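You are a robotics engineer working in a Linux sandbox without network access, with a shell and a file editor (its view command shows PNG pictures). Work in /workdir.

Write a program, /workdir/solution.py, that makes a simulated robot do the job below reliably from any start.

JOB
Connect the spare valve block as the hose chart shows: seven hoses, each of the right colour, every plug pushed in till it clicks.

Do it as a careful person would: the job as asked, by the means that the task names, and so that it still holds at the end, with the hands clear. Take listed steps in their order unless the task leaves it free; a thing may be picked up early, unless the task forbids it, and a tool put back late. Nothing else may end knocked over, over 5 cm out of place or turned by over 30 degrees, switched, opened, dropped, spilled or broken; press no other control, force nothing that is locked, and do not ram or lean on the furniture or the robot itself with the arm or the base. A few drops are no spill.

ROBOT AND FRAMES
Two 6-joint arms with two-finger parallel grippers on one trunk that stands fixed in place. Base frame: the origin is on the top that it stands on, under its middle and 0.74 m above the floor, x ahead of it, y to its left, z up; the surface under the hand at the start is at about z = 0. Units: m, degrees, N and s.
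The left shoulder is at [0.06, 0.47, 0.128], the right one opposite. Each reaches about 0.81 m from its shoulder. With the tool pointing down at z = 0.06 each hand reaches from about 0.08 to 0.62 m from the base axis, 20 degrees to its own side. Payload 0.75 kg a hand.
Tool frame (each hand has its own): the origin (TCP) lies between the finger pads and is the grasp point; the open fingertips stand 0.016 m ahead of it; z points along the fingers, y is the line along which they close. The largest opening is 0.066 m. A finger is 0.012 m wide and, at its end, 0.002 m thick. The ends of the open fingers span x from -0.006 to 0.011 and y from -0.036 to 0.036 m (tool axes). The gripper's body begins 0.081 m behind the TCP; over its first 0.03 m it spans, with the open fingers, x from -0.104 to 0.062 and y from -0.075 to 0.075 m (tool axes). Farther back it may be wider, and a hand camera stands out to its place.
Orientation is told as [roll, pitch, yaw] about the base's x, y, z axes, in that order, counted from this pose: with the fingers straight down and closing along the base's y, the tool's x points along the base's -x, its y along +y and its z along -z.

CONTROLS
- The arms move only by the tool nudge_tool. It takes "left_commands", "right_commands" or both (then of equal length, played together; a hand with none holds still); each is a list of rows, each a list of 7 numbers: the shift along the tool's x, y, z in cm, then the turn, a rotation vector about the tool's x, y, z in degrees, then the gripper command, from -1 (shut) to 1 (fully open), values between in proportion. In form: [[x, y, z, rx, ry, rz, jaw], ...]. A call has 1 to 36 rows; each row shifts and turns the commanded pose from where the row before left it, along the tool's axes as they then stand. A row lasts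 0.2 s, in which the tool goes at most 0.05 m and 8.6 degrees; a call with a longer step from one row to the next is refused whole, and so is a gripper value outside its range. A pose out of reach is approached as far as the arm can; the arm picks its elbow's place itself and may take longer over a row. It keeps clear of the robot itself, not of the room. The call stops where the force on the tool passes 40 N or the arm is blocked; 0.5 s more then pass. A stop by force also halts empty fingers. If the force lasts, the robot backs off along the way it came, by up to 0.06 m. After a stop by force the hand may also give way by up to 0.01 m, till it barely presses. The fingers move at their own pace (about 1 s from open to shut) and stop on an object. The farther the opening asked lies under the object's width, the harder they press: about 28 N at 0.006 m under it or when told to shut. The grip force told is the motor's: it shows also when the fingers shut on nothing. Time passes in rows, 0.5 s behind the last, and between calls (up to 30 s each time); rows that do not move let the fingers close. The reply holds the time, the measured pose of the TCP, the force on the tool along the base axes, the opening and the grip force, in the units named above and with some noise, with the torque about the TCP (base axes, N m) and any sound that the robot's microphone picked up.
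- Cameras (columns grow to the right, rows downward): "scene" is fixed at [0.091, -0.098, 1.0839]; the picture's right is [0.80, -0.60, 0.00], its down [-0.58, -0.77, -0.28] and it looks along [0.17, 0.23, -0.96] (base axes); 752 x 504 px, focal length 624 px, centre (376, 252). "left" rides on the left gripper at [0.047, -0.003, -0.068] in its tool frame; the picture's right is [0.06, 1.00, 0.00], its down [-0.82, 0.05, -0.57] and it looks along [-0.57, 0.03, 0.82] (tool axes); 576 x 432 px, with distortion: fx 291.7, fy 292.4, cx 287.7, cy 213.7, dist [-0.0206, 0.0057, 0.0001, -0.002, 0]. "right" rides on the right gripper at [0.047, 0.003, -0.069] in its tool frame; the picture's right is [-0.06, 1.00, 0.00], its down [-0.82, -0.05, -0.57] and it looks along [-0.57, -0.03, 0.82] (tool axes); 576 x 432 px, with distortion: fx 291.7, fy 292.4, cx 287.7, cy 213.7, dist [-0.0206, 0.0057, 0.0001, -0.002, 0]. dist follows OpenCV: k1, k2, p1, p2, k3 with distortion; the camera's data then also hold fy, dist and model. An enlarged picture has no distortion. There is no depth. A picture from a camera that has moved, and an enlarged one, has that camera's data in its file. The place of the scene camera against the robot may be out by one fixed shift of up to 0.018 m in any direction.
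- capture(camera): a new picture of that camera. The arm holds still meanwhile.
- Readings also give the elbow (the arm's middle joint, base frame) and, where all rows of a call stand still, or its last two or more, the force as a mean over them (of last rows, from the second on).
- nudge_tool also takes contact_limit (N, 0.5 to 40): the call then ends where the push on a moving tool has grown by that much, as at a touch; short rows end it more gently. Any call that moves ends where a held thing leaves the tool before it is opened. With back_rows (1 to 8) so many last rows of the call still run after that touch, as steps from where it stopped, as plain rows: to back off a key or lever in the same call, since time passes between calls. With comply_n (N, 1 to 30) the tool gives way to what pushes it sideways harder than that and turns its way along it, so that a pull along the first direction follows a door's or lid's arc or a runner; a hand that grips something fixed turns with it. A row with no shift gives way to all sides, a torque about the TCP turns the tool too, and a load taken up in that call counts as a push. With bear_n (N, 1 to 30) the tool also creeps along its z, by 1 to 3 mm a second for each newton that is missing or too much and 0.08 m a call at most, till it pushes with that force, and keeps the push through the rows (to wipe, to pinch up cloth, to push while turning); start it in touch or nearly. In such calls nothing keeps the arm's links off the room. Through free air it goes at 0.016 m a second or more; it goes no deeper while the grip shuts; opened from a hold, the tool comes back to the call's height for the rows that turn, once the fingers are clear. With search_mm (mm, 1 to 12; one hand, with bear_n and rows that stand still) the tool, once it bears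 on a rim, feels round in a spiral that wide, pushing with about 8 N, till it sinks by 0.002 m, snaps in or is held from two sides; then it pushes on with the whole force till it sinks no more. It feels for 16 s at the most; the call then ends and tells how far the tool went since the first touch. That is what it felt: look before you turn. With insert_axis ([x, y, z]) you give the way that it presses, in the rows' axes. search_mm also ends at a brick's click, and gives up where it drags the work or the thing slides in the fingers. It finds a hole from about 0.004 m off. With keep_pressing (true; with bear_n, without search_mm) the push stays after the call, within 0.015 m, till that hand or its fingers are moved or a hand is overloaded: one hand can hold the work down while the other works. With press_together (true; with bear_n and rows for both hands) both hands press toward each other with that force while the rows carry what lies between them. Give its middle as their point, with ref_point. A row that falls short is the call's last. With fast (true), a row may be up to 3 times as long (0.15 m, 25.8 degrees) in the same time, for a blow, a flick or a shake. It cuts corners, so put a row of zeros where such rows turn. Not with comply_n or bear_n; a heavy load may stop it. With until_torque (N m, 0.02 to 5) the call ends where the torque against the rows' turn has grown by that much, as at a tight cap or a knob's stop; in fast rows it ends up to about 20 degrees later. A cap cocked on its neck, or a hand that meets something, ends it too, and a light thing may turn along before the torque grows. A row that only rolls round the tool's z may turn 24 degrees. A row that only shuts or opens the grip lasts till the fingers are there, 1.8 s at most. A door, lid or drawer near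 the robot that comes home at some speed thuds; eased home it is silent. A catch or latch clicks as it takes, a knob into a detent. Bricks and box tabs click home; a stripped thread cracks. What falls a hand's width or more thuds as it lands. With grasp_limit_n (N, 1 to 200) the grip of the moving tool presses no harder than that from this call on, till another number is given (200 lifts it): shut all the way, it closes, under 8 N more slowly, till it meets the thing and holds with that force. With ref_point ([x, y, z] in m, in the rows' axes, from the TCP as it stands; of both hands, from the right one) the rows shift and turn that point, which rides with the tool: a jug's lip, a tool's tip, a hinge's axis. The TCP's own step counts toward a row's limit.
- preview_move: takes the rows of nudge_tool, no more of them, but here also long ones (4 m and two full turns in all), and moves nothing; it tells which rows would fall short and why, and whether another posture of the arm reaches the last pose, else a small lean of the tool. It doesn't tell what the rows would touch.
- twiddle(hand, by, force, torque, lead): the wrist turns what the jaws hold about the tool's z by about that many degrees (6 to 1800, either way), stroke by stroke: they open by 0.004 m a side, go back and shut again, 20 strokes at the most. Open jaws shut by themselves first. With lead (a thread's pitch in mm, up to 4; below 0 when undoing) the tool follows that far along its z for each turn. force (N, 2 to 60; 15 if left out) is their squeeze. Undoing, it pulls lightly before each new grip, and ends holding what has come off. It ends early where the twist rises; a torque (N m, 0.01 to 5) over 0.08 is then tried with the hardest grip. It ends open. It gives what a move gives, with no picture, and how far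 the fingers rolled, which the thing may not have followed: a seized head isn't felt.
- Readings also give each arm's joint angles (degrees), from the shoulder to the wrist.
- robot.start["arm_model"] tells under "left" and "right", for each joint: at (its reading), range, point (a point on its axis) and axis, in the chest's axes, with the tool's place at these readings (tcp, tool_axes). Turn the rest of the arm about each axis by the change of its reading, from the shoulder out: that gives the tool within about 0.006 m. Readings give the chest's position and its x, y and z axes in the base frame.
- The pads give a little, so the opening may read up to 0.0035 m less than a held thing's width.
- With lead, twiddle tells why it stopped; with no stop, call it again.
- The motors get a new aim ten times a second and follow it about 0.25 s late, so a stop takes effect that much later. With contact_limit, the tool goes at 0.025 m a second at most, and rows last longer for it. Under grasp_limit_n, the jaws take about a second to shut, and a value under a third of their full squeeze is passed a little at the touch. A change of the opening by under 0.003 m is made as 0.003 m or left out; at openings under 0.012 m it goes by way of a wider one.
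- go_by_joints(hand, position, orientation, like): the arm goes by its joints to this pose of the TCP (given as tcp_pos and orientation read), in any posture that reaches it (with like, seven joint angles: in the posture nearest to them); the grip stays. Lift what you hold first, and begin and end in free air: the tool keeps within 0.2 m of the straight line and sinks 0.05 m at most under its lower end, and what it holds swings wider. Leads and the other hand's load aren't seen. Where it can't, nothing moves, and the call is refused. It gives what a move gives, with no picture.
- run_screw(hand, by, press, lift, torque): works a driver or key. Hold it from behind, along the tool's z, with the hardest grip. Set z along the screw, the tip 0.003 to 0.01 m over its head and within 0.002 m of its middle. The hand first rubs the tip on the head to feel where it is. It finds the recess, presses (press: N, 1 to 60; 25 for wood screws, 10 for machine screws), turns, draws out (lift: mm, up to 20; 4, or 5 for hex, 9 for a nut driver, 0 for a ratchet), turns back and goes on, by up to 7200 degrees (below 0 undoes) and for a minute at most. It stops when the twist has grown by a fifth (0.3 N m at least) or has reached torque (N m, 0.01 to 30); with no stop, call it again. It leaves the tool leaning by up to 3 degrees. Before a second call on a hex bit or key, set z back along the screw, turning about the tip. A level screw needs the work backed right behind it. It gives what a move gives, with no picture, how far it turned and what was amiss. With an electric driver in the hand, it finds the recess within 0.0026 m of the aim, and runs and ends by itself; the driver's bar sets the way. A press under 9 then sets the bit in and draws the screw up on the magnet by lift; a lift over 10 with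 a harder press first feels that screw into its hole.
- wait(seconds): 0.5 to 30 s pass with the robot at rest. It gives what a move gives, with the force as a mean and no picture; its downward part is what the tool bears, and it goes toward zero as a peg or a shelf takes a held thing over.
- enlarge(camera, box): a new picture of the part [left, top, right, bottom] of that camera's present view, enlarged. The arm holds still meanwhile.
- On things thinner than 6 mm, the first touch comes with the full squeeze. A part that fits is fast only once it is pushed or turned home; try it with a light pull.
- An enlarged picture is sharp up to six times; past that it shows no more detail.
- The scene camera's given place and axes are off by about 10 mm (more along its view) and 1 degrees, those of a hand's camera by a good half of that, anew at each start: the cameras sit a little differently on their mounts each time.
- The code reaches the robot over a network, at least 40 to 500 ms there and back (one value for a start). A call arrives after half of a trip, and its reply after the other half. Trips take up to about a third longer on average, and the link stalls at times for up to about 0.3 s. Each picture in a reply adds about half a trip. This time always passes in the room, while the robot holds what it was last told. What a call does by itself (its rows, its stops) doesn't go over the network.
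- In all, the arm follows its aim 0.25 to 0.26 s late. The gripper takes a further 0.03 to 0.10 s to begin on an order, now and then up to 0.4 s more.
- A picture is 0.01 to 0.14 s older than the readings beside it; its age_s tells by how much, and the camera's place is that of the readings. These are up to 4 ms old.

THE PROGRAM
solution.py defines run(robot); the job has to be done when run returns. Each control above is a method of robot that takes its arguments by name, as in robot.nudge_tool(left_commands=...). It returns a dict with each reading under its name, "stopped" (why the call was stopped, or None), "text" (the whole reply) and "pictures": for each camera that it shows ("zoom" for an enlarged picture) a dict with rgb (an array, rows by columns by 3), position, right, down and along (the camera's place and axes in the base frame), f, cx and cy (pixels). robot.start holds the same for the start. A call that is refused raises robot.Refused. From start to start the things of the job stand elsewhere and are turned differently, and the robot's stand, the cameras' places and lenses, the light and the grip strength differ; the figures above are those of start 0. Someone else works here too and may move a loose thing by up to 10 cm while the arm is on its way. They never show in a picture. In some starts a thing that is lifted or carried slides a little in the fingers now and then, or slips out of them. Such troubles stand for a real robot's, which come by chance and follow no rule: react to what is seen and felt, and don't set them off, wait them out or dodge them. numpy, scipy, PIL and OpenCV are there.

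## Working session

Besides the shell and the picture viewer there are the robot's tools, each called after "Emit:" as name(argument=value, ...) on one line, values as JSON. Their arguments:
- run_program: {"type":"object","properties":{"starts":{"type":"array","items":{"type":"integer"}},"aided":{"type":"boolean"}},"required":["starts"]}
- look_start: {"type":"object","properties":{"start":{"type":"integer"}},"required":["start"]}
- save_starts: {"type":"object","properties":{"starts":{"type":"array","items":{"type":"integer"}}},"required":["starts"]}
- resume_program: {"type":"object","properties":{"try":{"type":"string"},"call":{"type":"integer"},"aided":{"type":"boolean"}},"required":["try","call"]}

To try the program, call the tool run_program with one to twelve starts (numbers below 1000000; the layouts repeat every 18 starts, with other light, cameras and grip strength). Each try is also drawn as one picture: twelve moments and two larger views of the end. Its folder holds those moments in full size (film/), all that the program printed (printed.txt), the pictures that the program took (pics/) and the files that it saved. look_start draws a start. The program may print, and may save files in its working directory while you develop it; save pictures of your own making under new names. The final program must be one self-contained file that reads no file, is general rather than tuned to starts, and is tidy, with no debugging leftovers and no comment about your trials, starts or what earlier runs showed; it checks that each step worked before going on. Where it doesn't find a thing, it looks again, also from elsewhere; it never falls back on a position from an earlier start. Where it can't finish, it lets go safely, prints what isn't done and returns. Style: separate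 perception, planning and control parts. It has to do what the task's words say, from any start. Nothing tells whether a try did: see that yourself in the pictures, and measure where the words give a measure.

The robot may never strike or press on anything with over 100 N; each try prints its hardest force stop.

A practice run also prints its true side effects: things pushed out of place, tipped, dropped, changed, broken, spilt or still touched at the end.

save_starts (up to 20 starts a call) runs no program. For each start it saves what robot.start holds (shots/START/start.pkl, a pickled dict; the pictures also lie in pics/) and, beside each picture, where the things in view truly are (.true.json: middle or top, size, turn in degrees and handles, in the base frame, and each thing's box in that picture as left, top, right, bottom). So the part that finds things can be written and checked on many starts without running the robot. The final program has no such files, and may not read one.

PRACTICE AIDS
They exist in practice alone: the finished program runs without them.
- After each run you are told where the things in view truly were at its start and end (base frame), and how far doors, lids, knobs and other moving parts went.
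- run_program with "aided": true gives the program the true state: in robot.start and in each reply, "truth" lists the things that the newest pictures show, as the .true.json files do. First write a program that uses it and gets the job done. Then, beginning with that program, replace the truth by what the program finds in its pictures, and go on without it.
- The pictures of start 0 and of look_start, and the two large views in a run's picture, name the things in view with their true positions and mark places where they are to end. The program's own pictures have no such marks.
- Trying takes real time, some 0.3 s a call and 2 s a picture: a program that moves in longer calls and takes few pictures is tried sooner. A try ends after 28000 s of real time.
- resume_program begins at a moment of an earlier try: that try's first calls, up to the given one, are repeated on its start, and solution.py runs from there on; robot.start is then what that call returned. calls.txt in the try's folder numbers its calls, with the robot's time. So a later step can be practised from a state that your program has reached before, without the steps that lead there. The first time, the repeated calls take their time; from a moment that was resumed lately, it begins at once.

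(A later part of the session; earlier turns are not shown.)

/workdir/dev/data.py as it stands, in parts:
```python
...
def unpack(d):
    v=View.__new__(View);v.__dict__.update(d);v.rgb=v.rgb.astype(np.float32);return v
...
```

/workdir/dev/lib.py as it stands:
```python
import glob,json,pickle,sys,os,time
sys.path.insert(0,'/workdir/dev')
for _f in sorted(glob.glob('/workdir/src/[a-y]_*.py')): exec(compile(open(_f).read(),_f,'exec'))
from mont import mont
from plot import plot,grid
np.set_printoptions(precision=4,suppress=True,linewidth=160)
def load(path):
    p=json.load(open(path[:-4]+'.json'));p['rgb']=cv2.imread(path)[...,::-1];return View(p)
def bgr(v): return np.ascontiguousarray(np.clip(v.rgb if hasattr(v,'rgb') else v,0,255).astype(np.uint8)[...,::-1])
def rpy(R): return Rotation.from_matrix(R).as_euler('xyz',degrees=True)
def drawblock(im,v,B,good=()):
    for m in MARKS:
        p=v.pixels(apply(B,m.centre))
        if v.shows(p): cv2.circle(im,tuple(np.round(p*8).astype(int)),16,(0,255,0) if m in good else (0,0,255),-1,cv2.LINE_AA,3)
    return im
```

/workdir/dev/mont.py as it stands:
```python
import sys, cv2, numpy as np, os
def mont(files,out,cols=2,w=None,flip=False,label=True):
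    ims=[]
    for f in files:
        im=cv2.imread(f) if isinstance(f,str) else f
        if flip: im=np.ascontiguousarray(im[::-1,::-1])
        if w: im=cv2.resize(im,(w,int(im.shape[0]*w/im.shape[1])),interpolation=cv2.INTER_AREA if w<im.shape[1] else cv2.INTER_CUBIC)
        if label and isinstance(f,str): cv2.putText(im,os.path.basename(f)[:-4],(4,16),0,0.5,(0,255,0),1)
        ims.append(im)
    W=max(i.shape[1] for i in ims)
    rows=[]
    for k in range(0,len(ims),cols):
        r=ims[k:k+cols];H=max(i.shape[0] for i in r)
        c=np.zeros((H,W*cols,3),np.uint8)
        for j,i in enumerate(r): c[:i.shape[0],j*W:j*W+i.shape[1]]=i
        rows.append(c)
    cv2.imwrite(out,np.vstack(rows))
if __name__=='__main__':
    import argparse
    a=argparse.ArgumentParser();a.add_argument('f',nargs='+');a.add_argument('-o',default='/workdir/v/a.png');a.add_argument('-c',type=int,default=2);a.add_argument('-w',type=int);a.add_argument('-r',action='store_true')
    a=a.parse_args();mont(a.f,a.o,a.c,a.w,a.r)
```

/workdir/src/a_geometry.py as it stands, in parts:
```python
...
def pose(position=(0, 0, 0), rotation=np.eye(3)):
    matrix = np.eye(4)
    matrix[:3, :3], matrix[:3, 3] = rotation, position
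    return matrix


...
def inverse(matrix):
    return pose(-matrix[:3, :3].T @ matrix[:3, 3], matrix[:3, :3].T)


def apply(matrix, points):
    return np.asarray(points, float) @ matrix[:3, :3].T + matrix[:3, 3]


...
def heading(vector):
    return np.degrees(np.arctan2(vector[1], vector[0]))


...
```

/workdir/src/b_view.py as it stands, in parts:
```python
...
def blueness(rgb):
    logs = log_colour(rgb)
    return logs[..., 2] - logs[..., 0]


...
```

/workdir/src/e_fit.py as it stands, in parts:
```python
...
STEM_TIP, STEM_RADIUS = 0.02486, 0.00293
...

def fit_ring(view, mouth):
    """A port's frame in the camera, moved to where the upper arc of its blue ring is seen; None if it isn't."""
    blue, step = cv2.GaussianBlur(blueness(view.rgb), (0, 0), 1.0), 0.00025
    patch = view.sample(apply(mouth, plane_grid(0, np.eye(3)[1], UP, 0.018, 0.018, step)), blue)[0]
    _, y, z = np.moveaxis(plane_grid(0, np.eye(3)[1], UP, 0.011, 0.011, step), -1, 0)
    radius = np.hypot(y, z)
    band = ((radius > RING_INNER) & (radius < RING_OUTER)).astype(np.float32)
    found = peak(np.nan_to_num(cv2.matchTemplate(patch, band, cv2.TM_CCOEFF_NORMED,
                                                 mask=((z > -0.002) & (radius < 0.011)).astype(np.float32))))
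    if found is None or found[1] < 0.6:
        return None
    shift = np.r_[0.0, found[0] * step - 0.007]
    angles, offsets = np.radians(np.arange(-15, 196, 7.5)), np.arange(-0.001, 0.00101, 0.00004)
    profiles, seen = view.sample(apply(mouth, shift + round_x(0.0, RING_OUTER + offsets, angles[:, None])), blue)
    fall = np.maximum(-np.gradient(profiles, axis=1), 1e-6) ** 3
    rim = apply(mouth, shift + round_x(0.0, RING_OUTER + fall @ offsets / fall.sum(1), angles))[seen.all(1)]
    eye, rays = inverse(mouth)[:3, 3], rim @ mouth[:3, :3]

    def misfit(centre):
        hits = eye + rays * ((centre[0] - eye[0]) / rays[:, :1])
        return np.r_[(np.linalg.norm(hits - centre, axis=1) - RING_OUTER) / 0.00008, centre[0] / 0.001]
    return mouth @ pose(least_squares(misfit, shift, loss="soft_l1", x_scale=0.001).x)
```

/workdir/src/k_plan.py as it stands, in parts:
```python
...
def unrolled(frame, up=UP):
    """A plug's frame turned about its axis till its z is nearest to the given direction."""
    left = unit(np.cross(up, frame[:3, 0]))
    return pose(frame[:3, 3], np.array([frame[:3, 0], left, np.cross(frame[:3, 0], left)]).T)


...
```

View /workdir/runs/028_start3/film.png

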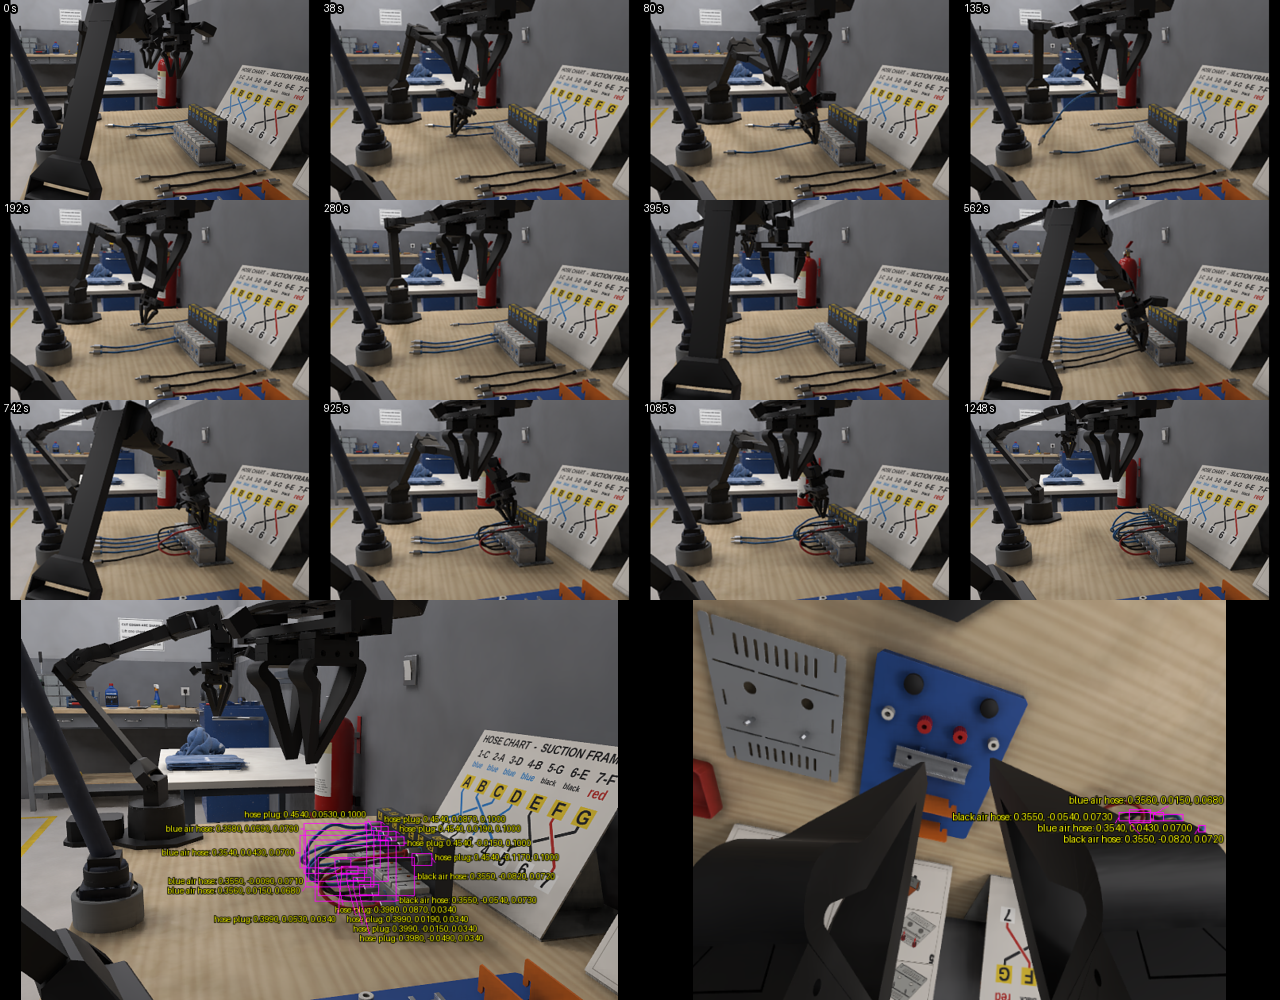

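```bash
cd /workdir && grep -v "press 3.0\|creep err\|ring \|fit q 0.[234]" runs/028_start3/detail.txt | cut -c1-130 | sed 's/stopped in row [0-9]* (\(left\|right\) hand): //; s/ (the readings.*//; s/; the commanded.*//' | head -190
```

```text
  tails {} missing [] free 9
  chose blue [245.6 138.    7. ] 180 score 0.92 lean 22.0
   tip [-19.2  -1.1  -2.6] collar [-60.5  -1.3  -3.8] clicks 0
   stop: the force on the tool passed its limit at 40 N
   tip [ 1.3 -9.1  1.4] collar [-40.   -9.1   4.6] clicks 0
   tip [-18.4   1.2   1.2] collar [-59.8   1.1   1.2] clicks 0
   stop: the force on the tool passed its limit at 40 N
   tip [ 8.8 -0.2 -1.5] collar [-32.6   0.4  -2.2] clicks 0
   tip [ 8.2  0.1 -0.6] collar [-33.1   0.4  -1.8] clicks 0
   press 20.0 [-28.4   1.    3.2] [-29.  11.  -1.] 8.8 snap 
   tip [14.5  0.  -0.7] collar [-26.9   0.8  -0.3] clicks 1
== 4 home call 70 t 103.1
  tails {'4': (104, 6, 172)} missing [] free 7
  chose blue [180.6 291.9   7. ] 165 score 0.94 lean 22.0
   tip [-18.7  -0.6   0.1] collar [-60.1  -0.8   1.4] clicks 1
   stop: it sank and bears again, or is held from two sides
   tip [ 8.6  0.  -1.8] collar [-32.5   0.5   2.7] clicks 1
   tip [ 8.1 -0.1 -0.5] collar [-33.3   0.4  -1. ] clicks 1
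   stop: the force on the tool passed its limit at 40 N
   press 20.0 [-27.7   0.2   0.6] [ 0. -2. -1.] 9.2 snap STOP
   tip [14.5  0.  -0.6] collar [-26.8  -0.   -0.4] clicks 2
== 3 home call 120 t 174.1
  tails {'3': (111, 57, 165), '4': (105, 5, 172)} missing [] free 4
  chose blue [301.4 213.6   7. ] -173 score 0.91 lean 22.0
   tip [-20.2   2.2  -0.9] collar [-61.5   2.1   0. ] clicks 2
   stop: the force on the tool passed its limit at 40 N
   tip [10.8  0.3 -1.5] collar [-30.6  -0.7  -1.3] clicks 2
   tip [ 9.4 -0.  -0.7] collar [-32.   -0.8  -0.4] clicks 2
   stop: the force on the tool passed its limit at 40 N
   press 20.0 [-31.7  -1.1  -0.4] [ 4. -8.  1.] 9.8  STOP
   tip [ 9.8  0.1 -0.6] collar [-31.5  -1.5  -0.4] clicks 2
   stop: the force on the tool passed its limit at 40 N
   press 26.0 [-31.5  -0.6  -1.2] [  4. -10.   3.] 9.0  STOP
   tip [ 9.7  0.1 -0.5] collar [-31.6  -1.5  -0.4] clicks 2
   stop: the force on the tool passed its limit at 40 N
   press 32.0 [-27.7   0.8   0.4] [ 1. -4. -0.] 8.4 snap STOP
   tip [14.7 -0.1 -0.7] collar [-26.7  -0.   -0.1] clicks 3
== 2 home call 197 t 273.9
  tails {'2': (114, 105, 158), '3': (112, 57, 165), '4': (106, 5, 172)} missing [] free 3
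  chose blue [286.5 282.6   7. ] -173 score 0.95 lean 22.0
   tip [-22.1   1.3  -2.4] collar [-63.4   1.   -0.8] clicks 3
   tip [11.5  0.4 -1.2] collar [-29.8   0.3  -1.7] clicks 3
   tip [11.1  0.2 -1.5] collar [-30.2   1.3  -0.8] clicks 3
   stop: the held thing left the tool
   tip [ 9.7  0.2 -0.9] collar [-31.6   0.6  -0.9] clicks 3
   tip [13.1  0.  -0.6] collar [-28.3   1.   -0.5] clicks 4
== 1 home call 261 t 371.4
  tails {'1': (133, 151, 158), '2': (133, 111, 158), '3': (135, 69, 150), '4': (125, 12, 172)} missing [] free 6
  chose black [ 235.8 -188.7    7. ] 180 score 0.88 lean 22.0
   tip [-21.3   2.5  -1.6] collar [-62.6   2.2  -0.5] clicks 0
   stop: the force on the tool passed its limit at 40 N
   tip [10.2 -0.  -0.8] collar [-31.1   0.8   1.1] clicks 0
   tip [10.3  0.3 -0.8] collar [-31.    0.6   1. ] clicks 0
   stop: the force on the tool passed its limit at 40 N
   press 20.0 [-27.   -0.3   0.2] [5. 9. 2.] 9.6 snap STOP
   tip [13.2 -0.1 -0.8] collar [-28.1   1.2   0.8] clicks 1
== 5 home call 322 t 471.4
  tails {'1': (135, 150, 158), '2': (133, 110, 158), '4': (125, 11, 172), '5': (121, -63, 180)} missing ['3'] free 4
  chose black [ 269.5 -246.     7. ] 180 score 0.90 lean 22.0
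   tip [-20.5   2.2  -1.7] collar [-61.9   2.1  -0.6] clicks 1
   tip [10.8 -0.1 -1.1] collar [-30.6   0.3  -1.6] clicks 1
   tip [11.   0.2 -1.1] collar [-30.4  -0.3  -1.8] clicks 1
   stop: the held thing left the tool
   stop: the force on the tool passed its limit at 40 N
   press 20.0 [-0.8 -2.  17.9] [3. 5. 1.] 8.0  STOP
   tip [10.4 -0.  -0.8] collar [-30.9  -0.4  -1.2] clicks 1
   stop: the force on the tool passed its limit at 40 N
   press 26.0 [-26.4   0.2  -0.1] [5. 9. 5.] 8.6 snap STOP
   tip [14.5  0.  -0.8] collar [-26.9   0.1  -0.2] clicks 2
== 6 home call 383 t 567.0
  tails {'1': (134, 151, 158), '2': (134, 111, 158), '3': (138, 67, 150), '4': (125, 12, 172), '5': (123, -62, 180), '6': (123, -1
  chose red [ 269.3 -283.     7. ] 180 score 0.91 lean 22.0
   tip [-19.7   3.   -0. ] collar [-61.    2.3   1.1] clicks 2
   stop: it sank and bears again, or is held from two sides
   tip [14.5  0.  -1.3] collar [-26.8  -0.    0.4] clicks 3
   tip [14.1  0.  -0.9] collar [-27.2   0.    0.8] clicks 3
== 7 home call 418 t 633.5
  tails {'1': (132, 152, 158), '2': (134, 110, 158), '3': (132, 66, 158), '4': (124, 12, 172), '5': (122, -62, 180), '6': (124, -1
  chose black [ 124.4 -107.8    7. ] -173 score 0.86 lean 22.0
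   tip [-19.6   2.2  -3.4] collar [-61.    1.9  -2.5] clicks 3
   stop: the force on the tool passed its limit at 40 N
   tip [ 8.6 -0.2 -1.6] collar [-32.7   1.5  -2. ] clicks 3
   tip [ 8.9 -0.1 -1.1] collar [-32.4   1.5  -2.1] clicks 3
   stop: the force on the tool passed its limit at 40 N
   press 20.0 [-26.1  -1.5   0.6] [4. 7. 2.] 8.0 snap STOP
   tip [15.7 -0.1 -1.5] collar [-25.7   0.   -0.4] clicks 4
== E home call 468 t 698.8
  tails {'1': (133, 155, 150), '2': (133, 111, 158), '3': (131, 67, 158), '4': (124, 12, 172), '5': (125, -61, 180), '7': (127, -1
  chose red [ 126.5 -170.6    7. ] -165 score 0.89 lean 22.0
   tip [-19.9   0.5  -1.9] collar [-61.2   0.2  -0.3] clicks 4
   stop: the force on the tool passed its limit at 40 N
   tip [ 7.8 -0.1 -0.7] collar [-33.5   1.3  -3.4] clicks 4
   tip [ 8.5 -0.1 -1. ] collar [-32.9   1.2  -2.3] clicks 4
   stop: the force on the tool passed its limit at 40 N
   press 20.0 [-30.    0.9   0.8] [5. 8. 4.] 10.0  STOP
   tip [10.3 -0.2 -1.6] collar [-31.    1.8  -0.5] clicks 4
   stop: the force on the tool passed its limit at 40 N
   press 26.0 [-25.4  -1.5   0.3] [3. 6. 3.] 8.0 snap STOP
   tip [15.6 -0.2 -1.5] collar [-25.7   0.   -0.4] clicks 5
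== F home call 531 t 779.0
  tails {'1': (132, 152, 158), '2': (134, 110, 158), '3': (129, 63, 165), '4': (127, 11, 172), '5': (122, -62, 180)} missing [] fr
  chose black [122.5 -62.    7. ] 180 score 0.86 lean 22.0
   tip [-18.6   1.2  -3.2] collar [-59.7   1.9   0.5] clicks 5
   stop: the force on the tool passed its limit at 40 N
   tip [ 9.6 -0.1 -0.6] collar [-31.7   0.7  -1. ] clicks 5
   tip [11.5 -0.1 -1.5] collar [-29.9   0.7  -1. ] clicks 5
   stop: the force on the tool passed its limit at 40 N
   press 20.0 [-26.   -1.1   0.4] [-5. -6. -3.] 7.6 snap STOP
   tip [15.9 -0.1 -1.6] collar [-25.4   0.2  -0.4] clicks 6
== G home call 576 t 848.1
  tails {'1': (117, 143, 158), '2': (117, 103, 158), '3': (112, 57, 165), '4': (106, 5, 172)} missing [] free 0
  chose blue [112.1  57.4   7. ] 165 score 0.92 lean 22.0
   tip [-19.8  -0.2  -0.9] collar [-61.2  -0.7   0.4] clicks 4
   stop: the force on the tool passed its limit at 40 N
   tip [ 1.8 -8.5 -3.4] collar [-39.5  -8.1  -0.9] clicks 4
   tip [-18.    0.    2.4] collar [-59.4   0.1   2.3] clicks 4
   stop: the force on the tool passed its limit at 40 N
   tip [ 9.3  0.2 -1.9] collar [-32.   -0.2  -3.5] clicks 4
   tip [ 8.8  0.3 -1.1] collar [-32.5  -0.7  -2.2] clicks 4
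   press 20.0 [-26.    1.1   0.5] [-34.  14.   0.] 8.0 snap 
   tip [15.5  0.2 -1.5] collar [-25.9   0.   -0.5] clicks 5
== D home call 633 t 929.5
  tails {'1': (115, 143, 158), '2': (113, 105, 158), '4': (105, 6, 172)} missing [] free 0
  chose blue [114.9 142.8   7. ] 158 score 0.91 lean 22.0
   tip [-18.4   0.7   1.1] collar [-59.8   0.2   3.1] clicks 5
   stop: the force on the tool passed its limit at 40 N
   tip [ 2.1 -2.3 -1.2] collar [-39.1  -4.   -3.8] clicks 5
   tip [-18.8  -1.3   3. ] collar [-60.1  -0.8   2.9] clicks 5
   stop: the force on the tool passed its limit at 40 N
   tip [ 3.2 -7.4 -8.2] collar [-38.   -5.4  -6.2] clicks 5
   tip [-19.2   0.3   0.7] collar [-60.6   0.4   0.5] clicks 5
   stop: the force on the tool passed its limit at 40 N
   tip [  3.5  -7.7 -12.8] collar [-37.8  -6.6 -10.8] clicks 5
   tip [-19.5  -0.5   2. ] collar [-60.8  -0.5   1.9] clicks 5
   stop: the force on the tool passed its limit at 40 N
   tip [ 3.6 -1.6 -2.5] collar [-37.8  -2.6  -1.9] clicks 5
!! port C: the plug did not enter the port
== C FAILED call 696 t 1025.7
  tails {'1': (116, 145, 172), '2': (118, 103, 158), '4': (105, 6, 172)} missing [] free 0
  chose blue [105.1   6.4   7. ] 172 score 0.92 lean 30.0
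   tip [-16.1   0.9   4.6] collar [-57.3   0.2   1.6] clicks 5
   stop: the force on the tool passed its limit at 40 N
   tip [10.9  0.5 -1.8] collar [-30.4  -1.6  -0.4] clicks 5
   tip [10.5  0.2 -1.5] collar [-30.8  -1.7  -0.3] clicks 5
   stop: the force on the tool passed its limit at 40 N
   press 20.0 [-25.7   0.1  -1.4] [  8. -11.   4.] 7.8 snap STOP
   tip [15.7  0.1 -1.3] collar [-25.6  -0.   -0.6] clicks 6
== B home call 741 t 1088.2
  tails {'1': (117, 144, 172), '2': (113, 104, 158)} missing [] free 0
  chose blue [113.3 104.2   7. ] 158 score 0.92 lean 22.0
   tip [-19.    0.7  -0.9] collar [-60.3   0.4   0.5] clicks 6
   stop: the force on the tool passed its limit at 40 N
   tip [11.5  0.5 -1.9] collar [-29.9  -1.   -1.8] clicks 6
   tip [10.7  0.2 -1.6] collar [-30.6  -1.3  -0.9] clicks 6
   stop: the force on the tool passed its limit at 40 N
   press 20.0 [-28.9  -1.1  -0.7] [ 4. -7.  2.] 10.2  STOP
   tip [11.1  0.2 -1.6] collar [-30.2  -1.7  -0.2] clicks 6
   stop: the force on the tool passed its limit at 40 N
   press 26.0 [-26.4   0.5  -0.3] [ 2. -4.  1.] 8.4 snap STOP
   tip [15.5  0.3 -1.5] collar [-25.8  -0.3  -0.2] clicks 7
== A home call 801 t 1166.1
  tails {'1': (115, 145, 172)} missing [] free 0
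  chose blue [114.6 145.1   7. ] 172 score 0.92 lean 22.0
   tip [-14.9   0.8  -2.8] collar [-56.2   0.7  -0.7] clicks 7
   stop: the force on the tool passed its limit at 40 N
   tip [10.2  0.5 -1.7] collar [-31.1  -0.4  -3.8] clicks 7
   tip [ 8.8  0.  -1.3] collar [-32.5  -1.   -1.6] clicks 7
   stop: the force on the tool passed its limit at 40 N
   press 20.0 [-31.   -0.2  -0.2] [-7.  9. -2.] 8.0  STOP
   tip [10.2  0.1 -1.4] collar [-31.2  -1.5  -0.9] clicks 7
   stop: the force on the tool passed its limit at 40 N
   press 26.0 [-26.2   0.6  -0.3] [  8. -12.   2.] 7.6 snap STOP
   tip [15.3  0.1 -1.3] collar [-26.   -0.1  -0.2] clicks 8
== C home call 862 t 1242.7
```

```bash
cd /workdir && awk '/== 2 home/,/== 1 home/' runs/028_start3/detail.txt | cut -c1-150 | tail -32; awk '/== 5 home/,/== 6 home/' runs/028_start3/detail.txt | cut -c1-150 | sed -n 8,34p; awk '/== 3 home/,/== 2 home/' runs/028_start3/detail.txt | grep press | cut -c1-150 | head -24
```

```text
   creep err [-1.   1.4 -1.2] [0.2 0.2 0. ] F [-7.  12.8  0.6]
   #25 call 227 fit q 0.30 [-2.6  0.   2.2] [31.7 -3.2  1.5]
   ring [ 0.1 -0.3  0.3]
   tip [11.5  0.4 -1.2] collar [-29.8   0.3  -1.7] clicks 3
   #26 call 230 fit q 0.30 [ 0.   0.7 -1.1] [34.3  1.  -1.6]
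   ring [ 0.4 -0.2 -0. ]
   tip [11.1  0.2 -1.5] collar [-30.2   1.3  -0.8] clicks 3
   creep err [31.8  6.2 10.2] [ 2.8  0.2 -1. ] F [-1.2 -2.3 -5.9]
   press 3.0 [-4.9  1.6 11.8] [-3. -5. -3.] 12.6  
   press 3.0 [-4.9  1.6 11.9] [-11.   5.  -2.] 12.6  
   press 3.0 [-4.8  1.6 11.9] [-14.   7.  -1.] 12.6  
   press 3.0 [-4.6  1.5 12.2] [-20.  14.  -1.] 12.4  
   press 3.0 [-4.6  1.4 12.3] [-19.  10.  -1.] 12.4  
   press 3.0 [-3.8  0.9 12.8] [-18.   5.   0.] 12.4  
   stop: stopped in row 1 (left hand): the held thing left the tool; the commanded pose is now the measured one
   press 3.0 [-0.8  0.5 14.4] [-3.  1. -1.] 6.8  STOP
   #27 call 244 fit q 0.27 [-0.8  0.9 -1.7] [18.8 -0.1 -0.6]
   ring [ 0.6  0.5 -0.8]
   tip [ 9.7  0.2 -0.9] collar [-31.6   0.6  -0.9] clicks 3
   creep err [-0.   0.4  0.7] [-0.3 -0.1  0.2] F [-7.9 12.8  0.2]
   press 3.0 [-32.9   2.3   0.8] [-8. 10.  0.] 8.8  
   press 3.0 [-32.2   0.9  -0.1] [-10.  14.   1.] 8.8  
   press 3.0 [-32.    0.6  -0.3] [-14.  14.   0.] 8.8  
   press 3.0 [-31.9  -0.3  -0.2] [-17.  15.   1.] 9.2  
   press 3.0 [-31.8  -0.7  -0.1] [-19.  14.   1.] 9.2  
   press 3.0 [-31.8  -0.8  -0.1] [-22.  11.   1.] 9.4  
   press 3.0 [-31.7  -0.7  -0.1] [-24.   8.   1.] 9.2  
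   press 3.0 [-28.8   1.3   0.2] [-21.   4.   3.] 9.2 snap 
   #28 call 259 fit q 0.29 [-0.1  0.6 -0.6] [18.4  0.2 -1.4]
   ring [ 0.3  0.  -0.1]
   tip [13.1  0.  -0.6] collar [-28.3   1.   -0.5] clicks 4
== 1 home call 261 t 371.4
   tip [-20.5   2.2  -1.7] collar [-61.9   2.1  -0.6] clicks 1
   creep err [ 0.  -0.3 -0.8] [-0.3  0.1 -0. ] F [ -7.9 -13.9  -0.9]
   #38 call 352 fit q 0.34 [-1.4 -0.3  0.7] [ 4.3 -2.8 -1.1]
   ring [ 0.3 -0.1  0.3]
   tip [10.8 -0.1 -1.1] collar [-30.6   0.3  -1.6] clicks 1
   #39 call 355 fit q 0.32 [ 0.3  0.1 -1.7] [ 2.1 -0.9  0.7]
   ring [ 0.1  0.2 -0.1]
   tip [11.   0.2 -1.1] collar [-30.4  -0.3  -1.8] clicks 1
   creep err [29.6 -4.8 10.3] [-2.  -0.2 -0.2] F [ 4.1  7.6 -4.2]
   stop: stopped in row 1 (right hand): the held thing left the tool; the commanded pose is now the measured one
   press 3.0 [-4.7 -2.1 16.5] [-4. -3. -0.] 8.2  
   press 3.0 [-2.3 -3.8 16.9] [ -9. -12.  -1.] 8.0  
   press 3.0 [-0.7 -3.  17.8] [-13. -16.  -1.] 7.8  
   press 3.0 [-0.8 -2.7 17.8] [-16. -18.   3.] 8.2  
   press 3.0 [-0.7 -2.1 17.9] [-19. -19.   4.] 8.8  
   stop: stopped in row 2 (right hand): the force on the tool passed its limit at 40 N (the readings are from after the
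   press 20.0 [-0.8 -2.  17.9] [3. 5. 1.] 8.0  STOP
   #40 call 368 fit q 0.38 [-0.9 -0.7 -0.9] [ 1.  -0.5  0.5]
   ring [-0.4 -0.4  0.1]
   tip [10.4 -0.  -0.8] collar [-30.9  -0.4  -1.2] clicks 1
   creep err [-0.7 -1.   0.4] [-0.2  0.2  0.1] F [ -8.9 -12.6  -1.3]
   press 3.0 [-32.5  -2.    1.1] [ -8. -12.   0.] 8.2  
   press 3.0 [-31.3  -0.6   1.9] [-11. -13.  -1.] 8.4  
   press 3.0 [-31.1  -0.3   1. ] [-11. -11.   2.] 8.4  
   press 3.0 [-30.5  -0.7  -0.6] [-14. -11.   3.] 8.4  
   press 3.0 [-30.5   0.1  -1.1] [-22. -18.   0.] 8.6  
   stop: stopped in row 2 (right hand): the force on the tool passed its limit at 40 N (the readings are from after the
   press 3.0 [-33.1   2.3   0.8] [-9. 12.  2.] 9.2  
   press 3.0 [-32.4   1.4  -0.5] [-12.  15.  -0.] 9.0  
   press 3.0 [-32.2   1.1  -0.4] [-14.  17.  -1.] 9.0  
   press 3.0 [-32.3   0.7  -0.2] [-16.  14.  -2.] 9.0  
   press 3.0 [-32.1  -0.3   0.3] [-19.  14.   1.] 9.6  
   press 3.0 [-32.   -0.5   0.2] [-20.  10.   2.] 9.6  
   press 3.0 [-31.9  -0.7   0.1] [-27.  17.   0.] 9.6  
   press 20.0 [-31.7  -1.1  -0.4] [ 4. -8.  1.] 9.8  STOP
   press 3.0 [-32.8   0.8   0.8] [-5.  4.  4.] 8.8  
   press 3.0 [-32.6   0.9   0.5] [-11.  12.   1.] 8.8  
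   press 3.0 [-32.1   0.6  -0.4] [-15.  16.  -1.] 8.8  
   press 3.0 [-32.1   0.5  -0.4] [-18.  15.   0.] 8.6  
   press 3.0 [-32.    0.2  -0.2] [-16.   8.   3.] 8.6  
   press 3.0 [-31.9   0.1  -0.2] [-24.  17.  -0.] 8.6  
   press 26.0 [-31.5  -0.6  -1.2] [  4. -10.   3.] 9.0  STOP
   press 3.0 [-34.1   1.1   0.5] [-8. 12. -0.] 8.0  
   press 3.0 [-32.7   0.9   1.6] [-11.  15.  -0.] 8.0  
   press 3.0 [-32.5   0.6   0.9] [-12.  11.   1.] 8.0  
   press 3.0 [-31.9   0.3  -0.2] [-17.  17.   0.] 8.4  
   press 3.0 [-32.    0.2  -0.2] [-19.  14.   1.] 8.6  
   press 3.0 [-32.    0.1  -0.2] [-23.  16.   2.] 8.6  
   press 32.0 [-27.7   0.8   0.4] [ 1. -4. -0.] 8.4 snap STOP
```

```bash
cd /workdir && cat > dev/t13.py <<'EOF'
import sys,re
for r in sys.argv[1:]:
    L=open(f'/workdir/runs/{r}/detail.txt').read().split('\n');rings=[];tip=None;fits=[]
    for l in L:
        if l.startswith('   ring'): rings.append(l[8:])
        if l.startswith('   tip'): tip=l[7:]
        if ' fit q' in l: fits.append(l.split('fit q')[1])
        if l.startswith('=='):
            print(l[3:9],rings[:1],rings[-1:],fits[1:2],tip);rings=[];fits=[]
EOF
python dev/t13.py 028_start3 028_start7 | head -19; python - <<'EOF'
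import pickle
L=pickle.load(open('/workdir/runs/028_start7/log.pkl','rb'))
o=L[0][2];print(o['right_tcp_pos'],o['right_joint angles'],o['right_orientation']);print(o['arm_model']['right']['range'])
for n,k,o in L[:3]: print(n,o.get('right_joint angles'),o.get('right_tcp_pos'),o.get('stopped'))
for i,(n,k,o) in enumerate(L):
    if 'right_commands' in k: print(i,n,len(k['right_commands']),o.get('right_joint angles'),o.get('right_tcp_pos'),o.get('stopped'))
EOF
head -3 runs/028_start7/printed.txt
```

```text
4 home ['[ 0.5  0.5 -0.1]'] ['[-0.2  0.   0. ]'] [' 0.30 [-0.9 -0.7  0. ] [ 3.8 -1.9  0. ]'] [14.5  0.  -0.7] collar [-26.9   0.8  -0.3] clicks 1
3 home ['[0.6 0.2 0.3]'] ['[ 0.1 -0.  -0.1]'] [' 0.31 [ 0.6 -0.9  0.3] [0.2 1.6 0. ]'] [14.5  0.  -0.6] collar [-26.8  -0.   -0.4] clicks 2
2 home ['[0.6 0.3 0.9]'] ['[0.1 0.3 0.2]'] [' 0.28 [-0.5 -0.9  0.5] [-1.5  1.3 -0.1]'] [14.7 -0.1 -0.7] collar [-26.7  -0.   -0.1] clicks 3
1 home ['[0.6 0.3 1.2]'] ['[ 0.3  0.  -0.1]'] [' 0.28 [-1.5 -0.7  0.1] [-1.2  2.2  0.1]'] [13.1  0.  -0.6] collar [-28.3   1.   -0.5] clicks 4
5 home ['[0.8 0.2 0. ]'] ['[0.  0.1 0.1]'] [' 0.25 [-0.2  2.  -0.6] [0.1 1.5 0.4]'] [13.2 -0.1 -0.8] collar [-28.1   1.2   0.8] clicks 1
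6 home ['[0.8 0.3 0.1]'] ['[ 0.1  0.1 -0. ]'] [' 0.28 [-2.   2.1 -0.6] [0.3 1.5 0.5]'] [14.5  0.  -0.8] collar [-26.9   0.1  -0.2] clicks 2
7 home ['[ 0.9 -0.   0.4]'] ['[-0.1 -0.3 -0.1]'] [' 0.29 [-1.   1.6 -0.3] [0.4 1.5 0.8]'] [14.1  0.  -0.9] collar [-27.2   0.    0.8] clicks 3
E home ['[-0.5  0.5  1. ]'] ['[-0.4  0.1  0.3]'] [' 0.32 [-1.1  1.7 -0.5] [14.1  0.9  0.2]'] [15.7 -0.1 -1.5] collar [-25.7   0.   -0.4] clicks 4
F home ['[-0.   0.3  1. ]'] ['[ 0.  -0.1  0. ]'] [' 0.37 [-1.3  1.6  0. ] [0.4 2.1 0.6]'] [15.6 -0.2 -1.5] collar [-25.7   0.   -0.4] clicks 5
G home ['[0.2 0.3 0.9]'] ['[-0.5 -0.  -0.1]'] [' 0.31 [0.5 1.5 0.2] [33.   5.1 -1. ]'] [15.9 -0.1 -1.6] collar [-25.4   0.2  -0.4] clicks 6
D home ['[-1.   0.1  1.6]'] ['[ 0.1 -0.2  0.2]'] [' 0.26 [-0.  -0.7  0.1] [1.2 1.7 0.7]'] [15.5  0.2 -1.5] collar [-25.9   0.   -0.5] clicks 5
C FAIL ['[-1.4 -0.3  2.1]'] ['[ 0.3 -0.2  0.5]'] [' 0.29 [ 0.5 -0.5  1.9] [27.4  2.7  0.7]'] [ 3.6 -1.6 -2.5] collar [-37.8  -2.6  -1.9] clicks 5
B home ['[-1.7 -0.5  2.2]'] ['[-0.  -0.1  0.2]'] [' 0.29 [ 1.7 -0.5  1.8] [26.6 -4.1  0.8]'] [15.7  0.1 -1.3] collar [-25.6  -0.   -0.6] clicks 6
A home ['[-1.  -0.5  2.3]'] ['[-0.1 -0.3 -0. ]'] [' 0.30 [-0.5 -0.7  0.2] [0.3 2.1 0.4]'] [15.5  0.3 -1.5] collar [-25.8  -0.3  -0.2] clicks 7
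C home ['[-2.6 -0.5  2.4]'] ['[-0.2 -0.2  0.2]'] [' 0.26 [ 0.6 -0.9  0.6] [0.3 2.8 0.2]'] [15.3  0.1 -1.3] collar [-26.   -0.1  -0.2] clicks 8
4 FAIL [] [] [] None
3 home ['[0.2 0.2 0.2]'] ['[-0.1 -0.  -0. ]'] [' 0.33 [-0.2 -0.1 -0.4] [-3.4 -3.2 -0.8]'] [14.9 -0.  -0.8] collar [-26.4   0.   -0.2] clicks 1
2 home ['[ 0.4 -0.   0.2]'] ['[-0.1  0.3 -0.4]'] [' 0.33 [-0.8 -0.6 -1. ] [12.4 -1.7 -0.9]'] [14.6  0.1 -0.9] collar [-26.7  -0.7   0.2] clicks 2
1 FAIL [] [] [] [14.6  0.1 -0.9] collar [-26.7  -0.7   0.2] clicks 2
[0.3008, -0.4699, 0.3259] [0.0, -19.2, 0.0, 90.8, 0.0, 108.9, -0.2] [0.0, 0.4, 0.2]
[[-175.0, 175.0], [-104.0, 70.0], [0.0, 0.0], [2.0, 178.0], [-175.0, 175.0], [-105.0, 126.0], [-175.0, 175.0]]
start [0.0, -19.2, 0.0, 90.8, 0.0, 108.9, -0.2] [0.3008, -0.4699, 0.3259] None
nudge_tool [19.9, -37.3, 0.0, 108.3, -0.2, 109.1, -0.1] [0.2003, -0.4201, 0.3004] None
nudge_tool [20.0, -37.3, 0.0, 108.5, -0.2, 109.2, -0.1] [0.1996, -0.42, 0.2999] None
1 nudge_tool 5 [19.9, -37.3, 0.0, 108.3, -0.2, 109.1, -0.1] [0.2003, -0.4201, 0.3004] None
134 nudge_tool 11 [83.0, -1.2, 0.0, 120.3, -59.8, 51.0, 96.3] [0.2406, -0.1022, 0.1544] None
136 nudge_tool 6 [87.5, 21.2, 0.0, 91.3, -47.5, 73.6, 103.8] [0.2205, -0.033, 0.1304] None
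138 nudge_tool 9 [66.4, 10.6, 0.0, 100.5, -10.9, 53.1, 33.1] [0.2674, -0.0706, 0.114] None
140 nudge_tool 8 [65.5, 36.1, 0.0, 48.8, -6.1, 94.4, 64.9] [0.2969, -0.0001, 0.1637] None
142 nudge_tool 7 [71.1, 29.5, 0.0, 79.8, -33.8, 46.0, 84.3] [0.3218, 0.0474, 0.1025] None
144 nudge_tool 9 [77.1, 53.3, 0.0, 41.6, -36.7, 103.2, 97.8] [0.2885, 0.0075, 0.0824] None
146 nudge_tool 1 [77.1, 53.3, 0.0, 41.5, -36.7, 103.2, 97.8] [0.2885, 0.0075, 0.0825] None
147 nudge_tool 5 [77.3, 56.7, 0.0, 24.6, -40.2, 115.0, 87.7] [0.2882, 0.0087, 0.1395] None
148 nudge_tool 1 [77.2, 56.6, 0.0, 24.7, -40.2, 115.1, 87.7] [0.2883, 0.0084, 0.1395] None
149 nudge_tool 1 [77.2, 56.6, 0.0, 24.8, -40.3, 115.1, 87.7] [0.2883, 0.0083, 0.1397] None
153 nudge_tool 1 [77.2, 56.4, 0.0, 24.9, -40.3, 115.1, 87.7] [0.2884, 0.0077, 0.1406] None
154 nudge_tool 1 [77.2, 56.4, 0.0, 24.9, -40.3, 115.1, 87.7] [0.2885, 0.0076, 0.1408] None
155 nudge_tool 1 [77.2, 56.4, 0.0, 24.9, -40.3, 115.1, 87.7] [0.2885, 0.0075, 0.141] None
port 4: stopped in row 5 (left hand): the held thing left the tool; the commanded pose is now the measured one
port 1: the left arm cannot reach [ 0.26 -0.03  0.25]
port 5: the right arm cannot reach [0.294 0.011 0.17 ]
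```

```bash
cd /workdir && grep -v "press 3.0\|ring " runs/028_start7/detail.txt | cut -c1-150 | head -48; sed -n 18,32p runs/028_start7/calls.txt | cut -c1-200
```

```text
  tails {} missing [] free 9
  chose blue [215.4 207.1   7. ] -173 score 0.90 lean 22.0
   #1 call 21 fit q 0.42 [ 0.7  1.9 -0.9] [-0.1  2.2  2.6]
   creep err [-0.3  0.1  1. ] [0.1 0.1 0.2] F [ 0.2  0.3 14.7]
   stop: stopped in row 5 (left hand): the held thing left the tool; the commanded pose is now the measured one
!! port 4: stopped in row 5 (left hand): the held thing left the tool; the commanded pose is now the measured one
== 4 FAILED call 31 t 46.4
  tails {} missing [] free 8
  chose blue [260.2 338.4   7. ] 172 score 0.93 lean 22.0
   #3 call 41 fit q 0.47 [ 0.2 -0.2 -0.5] [-0.4  2.5 -0.8]
   creep err [-0.1 -0.7  0.9] [-0.1  0.   0.2] F [-5.6  2.3 14.3]
   #4 call 52 fit q 0.33 [-0.2 -0.1 -0.4] [-3.4 -3.2 -0.8]
   tip [-21.2  -0.2  -2.6] collar [-62.5   0.2  -4.8] clicks 0
   creep err [-0.9 -0.1 -0.8] [0.  0.5 0.3] F [-9.9 11.5 -0.8]
   stop: stopped in row 10 (left hand): it sank and bears again, or is held from two sides; the commanded pose is now t
   #5 call 61 fit q 0.34 [-2.1 -0.3  0.3] [30.8 -1.6  0.1]
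   tip [10.7  0.2 -1.4] collar [-30.6   0.9  -0.3] clicks 0
   #6 call 64 fit q 0.34 [-0.1  0.4 -0.9] [35.7  1.6 -1. ]
   tip [10.2 -0.  -0.9] collar [-31.2   0.7   0.2] clicks 0
   creep err [-1.2 -0.5 -0.5] [ 0.  -0.1  0.2] F [-8.5 10.7  0.3]
   stop: stopped in row 2 (left hand): the force on the tool passed its limit at 40 N (the readings are from after the 
   press 20.0 [-26.2  -0.1   0.8] [ 4. -6.  1.] 9.7 snap STOP
   #7 call 79 fit q 0.37 [ 1.4 -0.  -0.4] [35.9  0.9 -0.1]
   tip [14.9 -0.  -0.8] collar [-26.4   0.   -0.2] clicks 1
== 3 home call 81 t 125.5
  tails {'3': (119, 135, 172)} missing [] free 6
  chose blue [211.3 205.    7. ] -173 score 0.90 lean 22.0
   #9 call 91 fit q 0.44 [ 0.5  1.8 -1.2] [-0.4  2.4  3.1]
   creep err [ 0.2 -0.2  1.1] [-0.1 -0.   0.1] F [-8.8 11.4 12.5]
   #10 call 102 fit q 0.33 [-0.8 -0.6 -1. ] [12.4 -1.7 -0.9]
   tip [-19.7  -1.2  -0.9] collar [-61.   -0.5  -2.1] clicks 1
   creep err [-0.2 -0.  -0.8] [-0.2  0.4  0.2] F [-8.8 10.5  0.2]
   stop: stopped in row 10 (left hand): it sank and bears again, or is held from two sides; the commanded pose is now t
   #11 call 111 fit q 0.32 [-0.8  0.   0.1] [30.2 -1.8  0.8]
   tip [14.8  0.2 -1.7] collar [-26.5  -0.7  -0.2] clicks 2
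   #12 call 114 fit q 0.34 [-0.3 -0.1 -0.7] [30.5  1.5  1.1]
   tip [14.6  0.1 -0.9] collar [-26.7  -0.7   0.2] clicks 2
== 2 home call 116 t 189.4
  tails {'2': (121, 175, 172), '3': (119, 135, 172)} missing [] free 4
!! port 1: the left arm cannot reach [ 0.26 -0.03  0.25]
== 1 FAILED call 132 t 213.2
!! port 5: the right arm cannot reach [0.294 0.011 0.17 ]
== 5 FAILED call 147 t 236.9
!! port 6: the right arm cannot reach [0.294 0.011 0.17 ]
!! while lifting the hand: the right arm cannot reach [0.294 0.018 0.153]
== 6 FAILED call 148 t 237.8
!! port 7: the right arm cannot reach [0.294 0.011 0.17 ]
!! while lifting the hand: the right arm cannot reach [0.294 0.018 0.153]
18 31.4 s nudge_tool
19 31.5 s capture
20 33.2 s nudge_tool
21 33.3 s enlarge
22 35.5 s nudge_tool
23 36.5 s nudge_tool
24 37.5 s nudge_tool
25 38.5 s nudge_tool
26 39.6 s nudge_tool
27 40.6 s nudge_tool
28 41.4 s nudge_tool
29 43.5 s nudge_tool
30 44.8 s nudge_tool
31 46.4 s nudge_tool
32 50.2 s nudge_tool
```

```bash
cd /workdir/dev && cat > t14.py <<'EOF'
from data import *
import lib
src=open('/workdir/src/e_fit.py').read()
src2=src[src.index('def fit_ring'):].replace('def fit_ring','def fit_ring2').replace("cv2.GaussianBlur(blueness(view.rgb), (0, 0), 1.0)","cv2.GaussianBlur(view.rgb[..., 2] - view.rgb[..., 0], (0, 0), 1.0)")
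exec(src2)
for r in sys.argv[1:]:
    D=pickle.load(open(f'/workdir/runs/{r}/data.pkl','rb'));rows=[]
    for d in D:
        if d['tag']!='fit' or abs(d['spread'][1]-0.0015)>1e-6: continue
        v=unpack(d['v']);W=v.camera@d['guess'];P=d['P'];tip=apply(v.camera@P,[STEM_TIP,0,0])
        up=W[2,3]>0.07;row=[up]
        a=heading(W[:3,0]);blockx=None
        # mouth guess: on guess axis, at x that the hex would give when seated
        m0=unrolled(W)
        best=None
        for dep in (0.009,0.012,0.015):
            rr=fit_ring(v,inverse(v.camera)@m0@pose([STEM_TIP-dep,0,0]))
            if rr is not None:
                e=abs((inverse(inverse(v.camera)@m0@pose([STEM_TIP-dep,0,0]))@rr)[0,3])
                if best is None or e<best[0]: best=(e,rr)
        for f in (fit_ring,fit_ring2):
            rr=best[1]
            for _ in range(3): rr=f(v,rr)
            row+=list(apply(inverse(rr)@P,[STEM_TIP,0,0])*1000)+[(v.camera@rr)[0,3]*1000,(v.camera@rr)[2,3]*1000]
        rows.append(row)
    rows=np.array(rows)
    for u in (0,1):
        k=rows[:,0]==u
        if k.any(): print(r,u,k.sum(),'\n',rows[k].mean(0).round(2),'\n',rows[k].std(0).round(2),'\n max',rows[k].max(0).round(2))
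EOF
python t14.py 028_start3 028_start7
```

```text
028_start3 0 17 
 [  0.    11.52   0.05  -0.76 399.63  34.21  11.88   0.03  -1.01 399.28  34.46] 
 [0.   2.3  0.11 0.22 7.56 0.38 2.32 0.11 0.2  7.55 0.35] 
 max [  0.    14.64   0.25  -0.44 410.1   35.21  15.05   0.2   -0.7  409.8   35.23]
028_start3 1 17 
 [  1.    12.26  -0.    -1.42 453.74 101.14  11.67  -0.02  -1.14 454.33 100.87] 
 [0.   2.93 0.15 0.19 8.32 0.44 3.02 0.14 0.2  8.32 0.46] 
 max [  1.    15.98   0.34  -1.05 464.39 101.87  15.45   0.3   -0.74 465.01 101.66]
028_start7 0 3 
 [  0.    13.22   0.01  -0.88 404.08  33.86  13.51  -0.01  -1.09 403.78  34.07] 
 [0.   2.19 0.04 0.04 0.09 0.12 2.23 0.05 0.04 0.09 0.14] 
 max [  0.    14.93   0.07  -0.82 404.18  34.04  15.25   0.06  -1.04 403.85  34.27]
```

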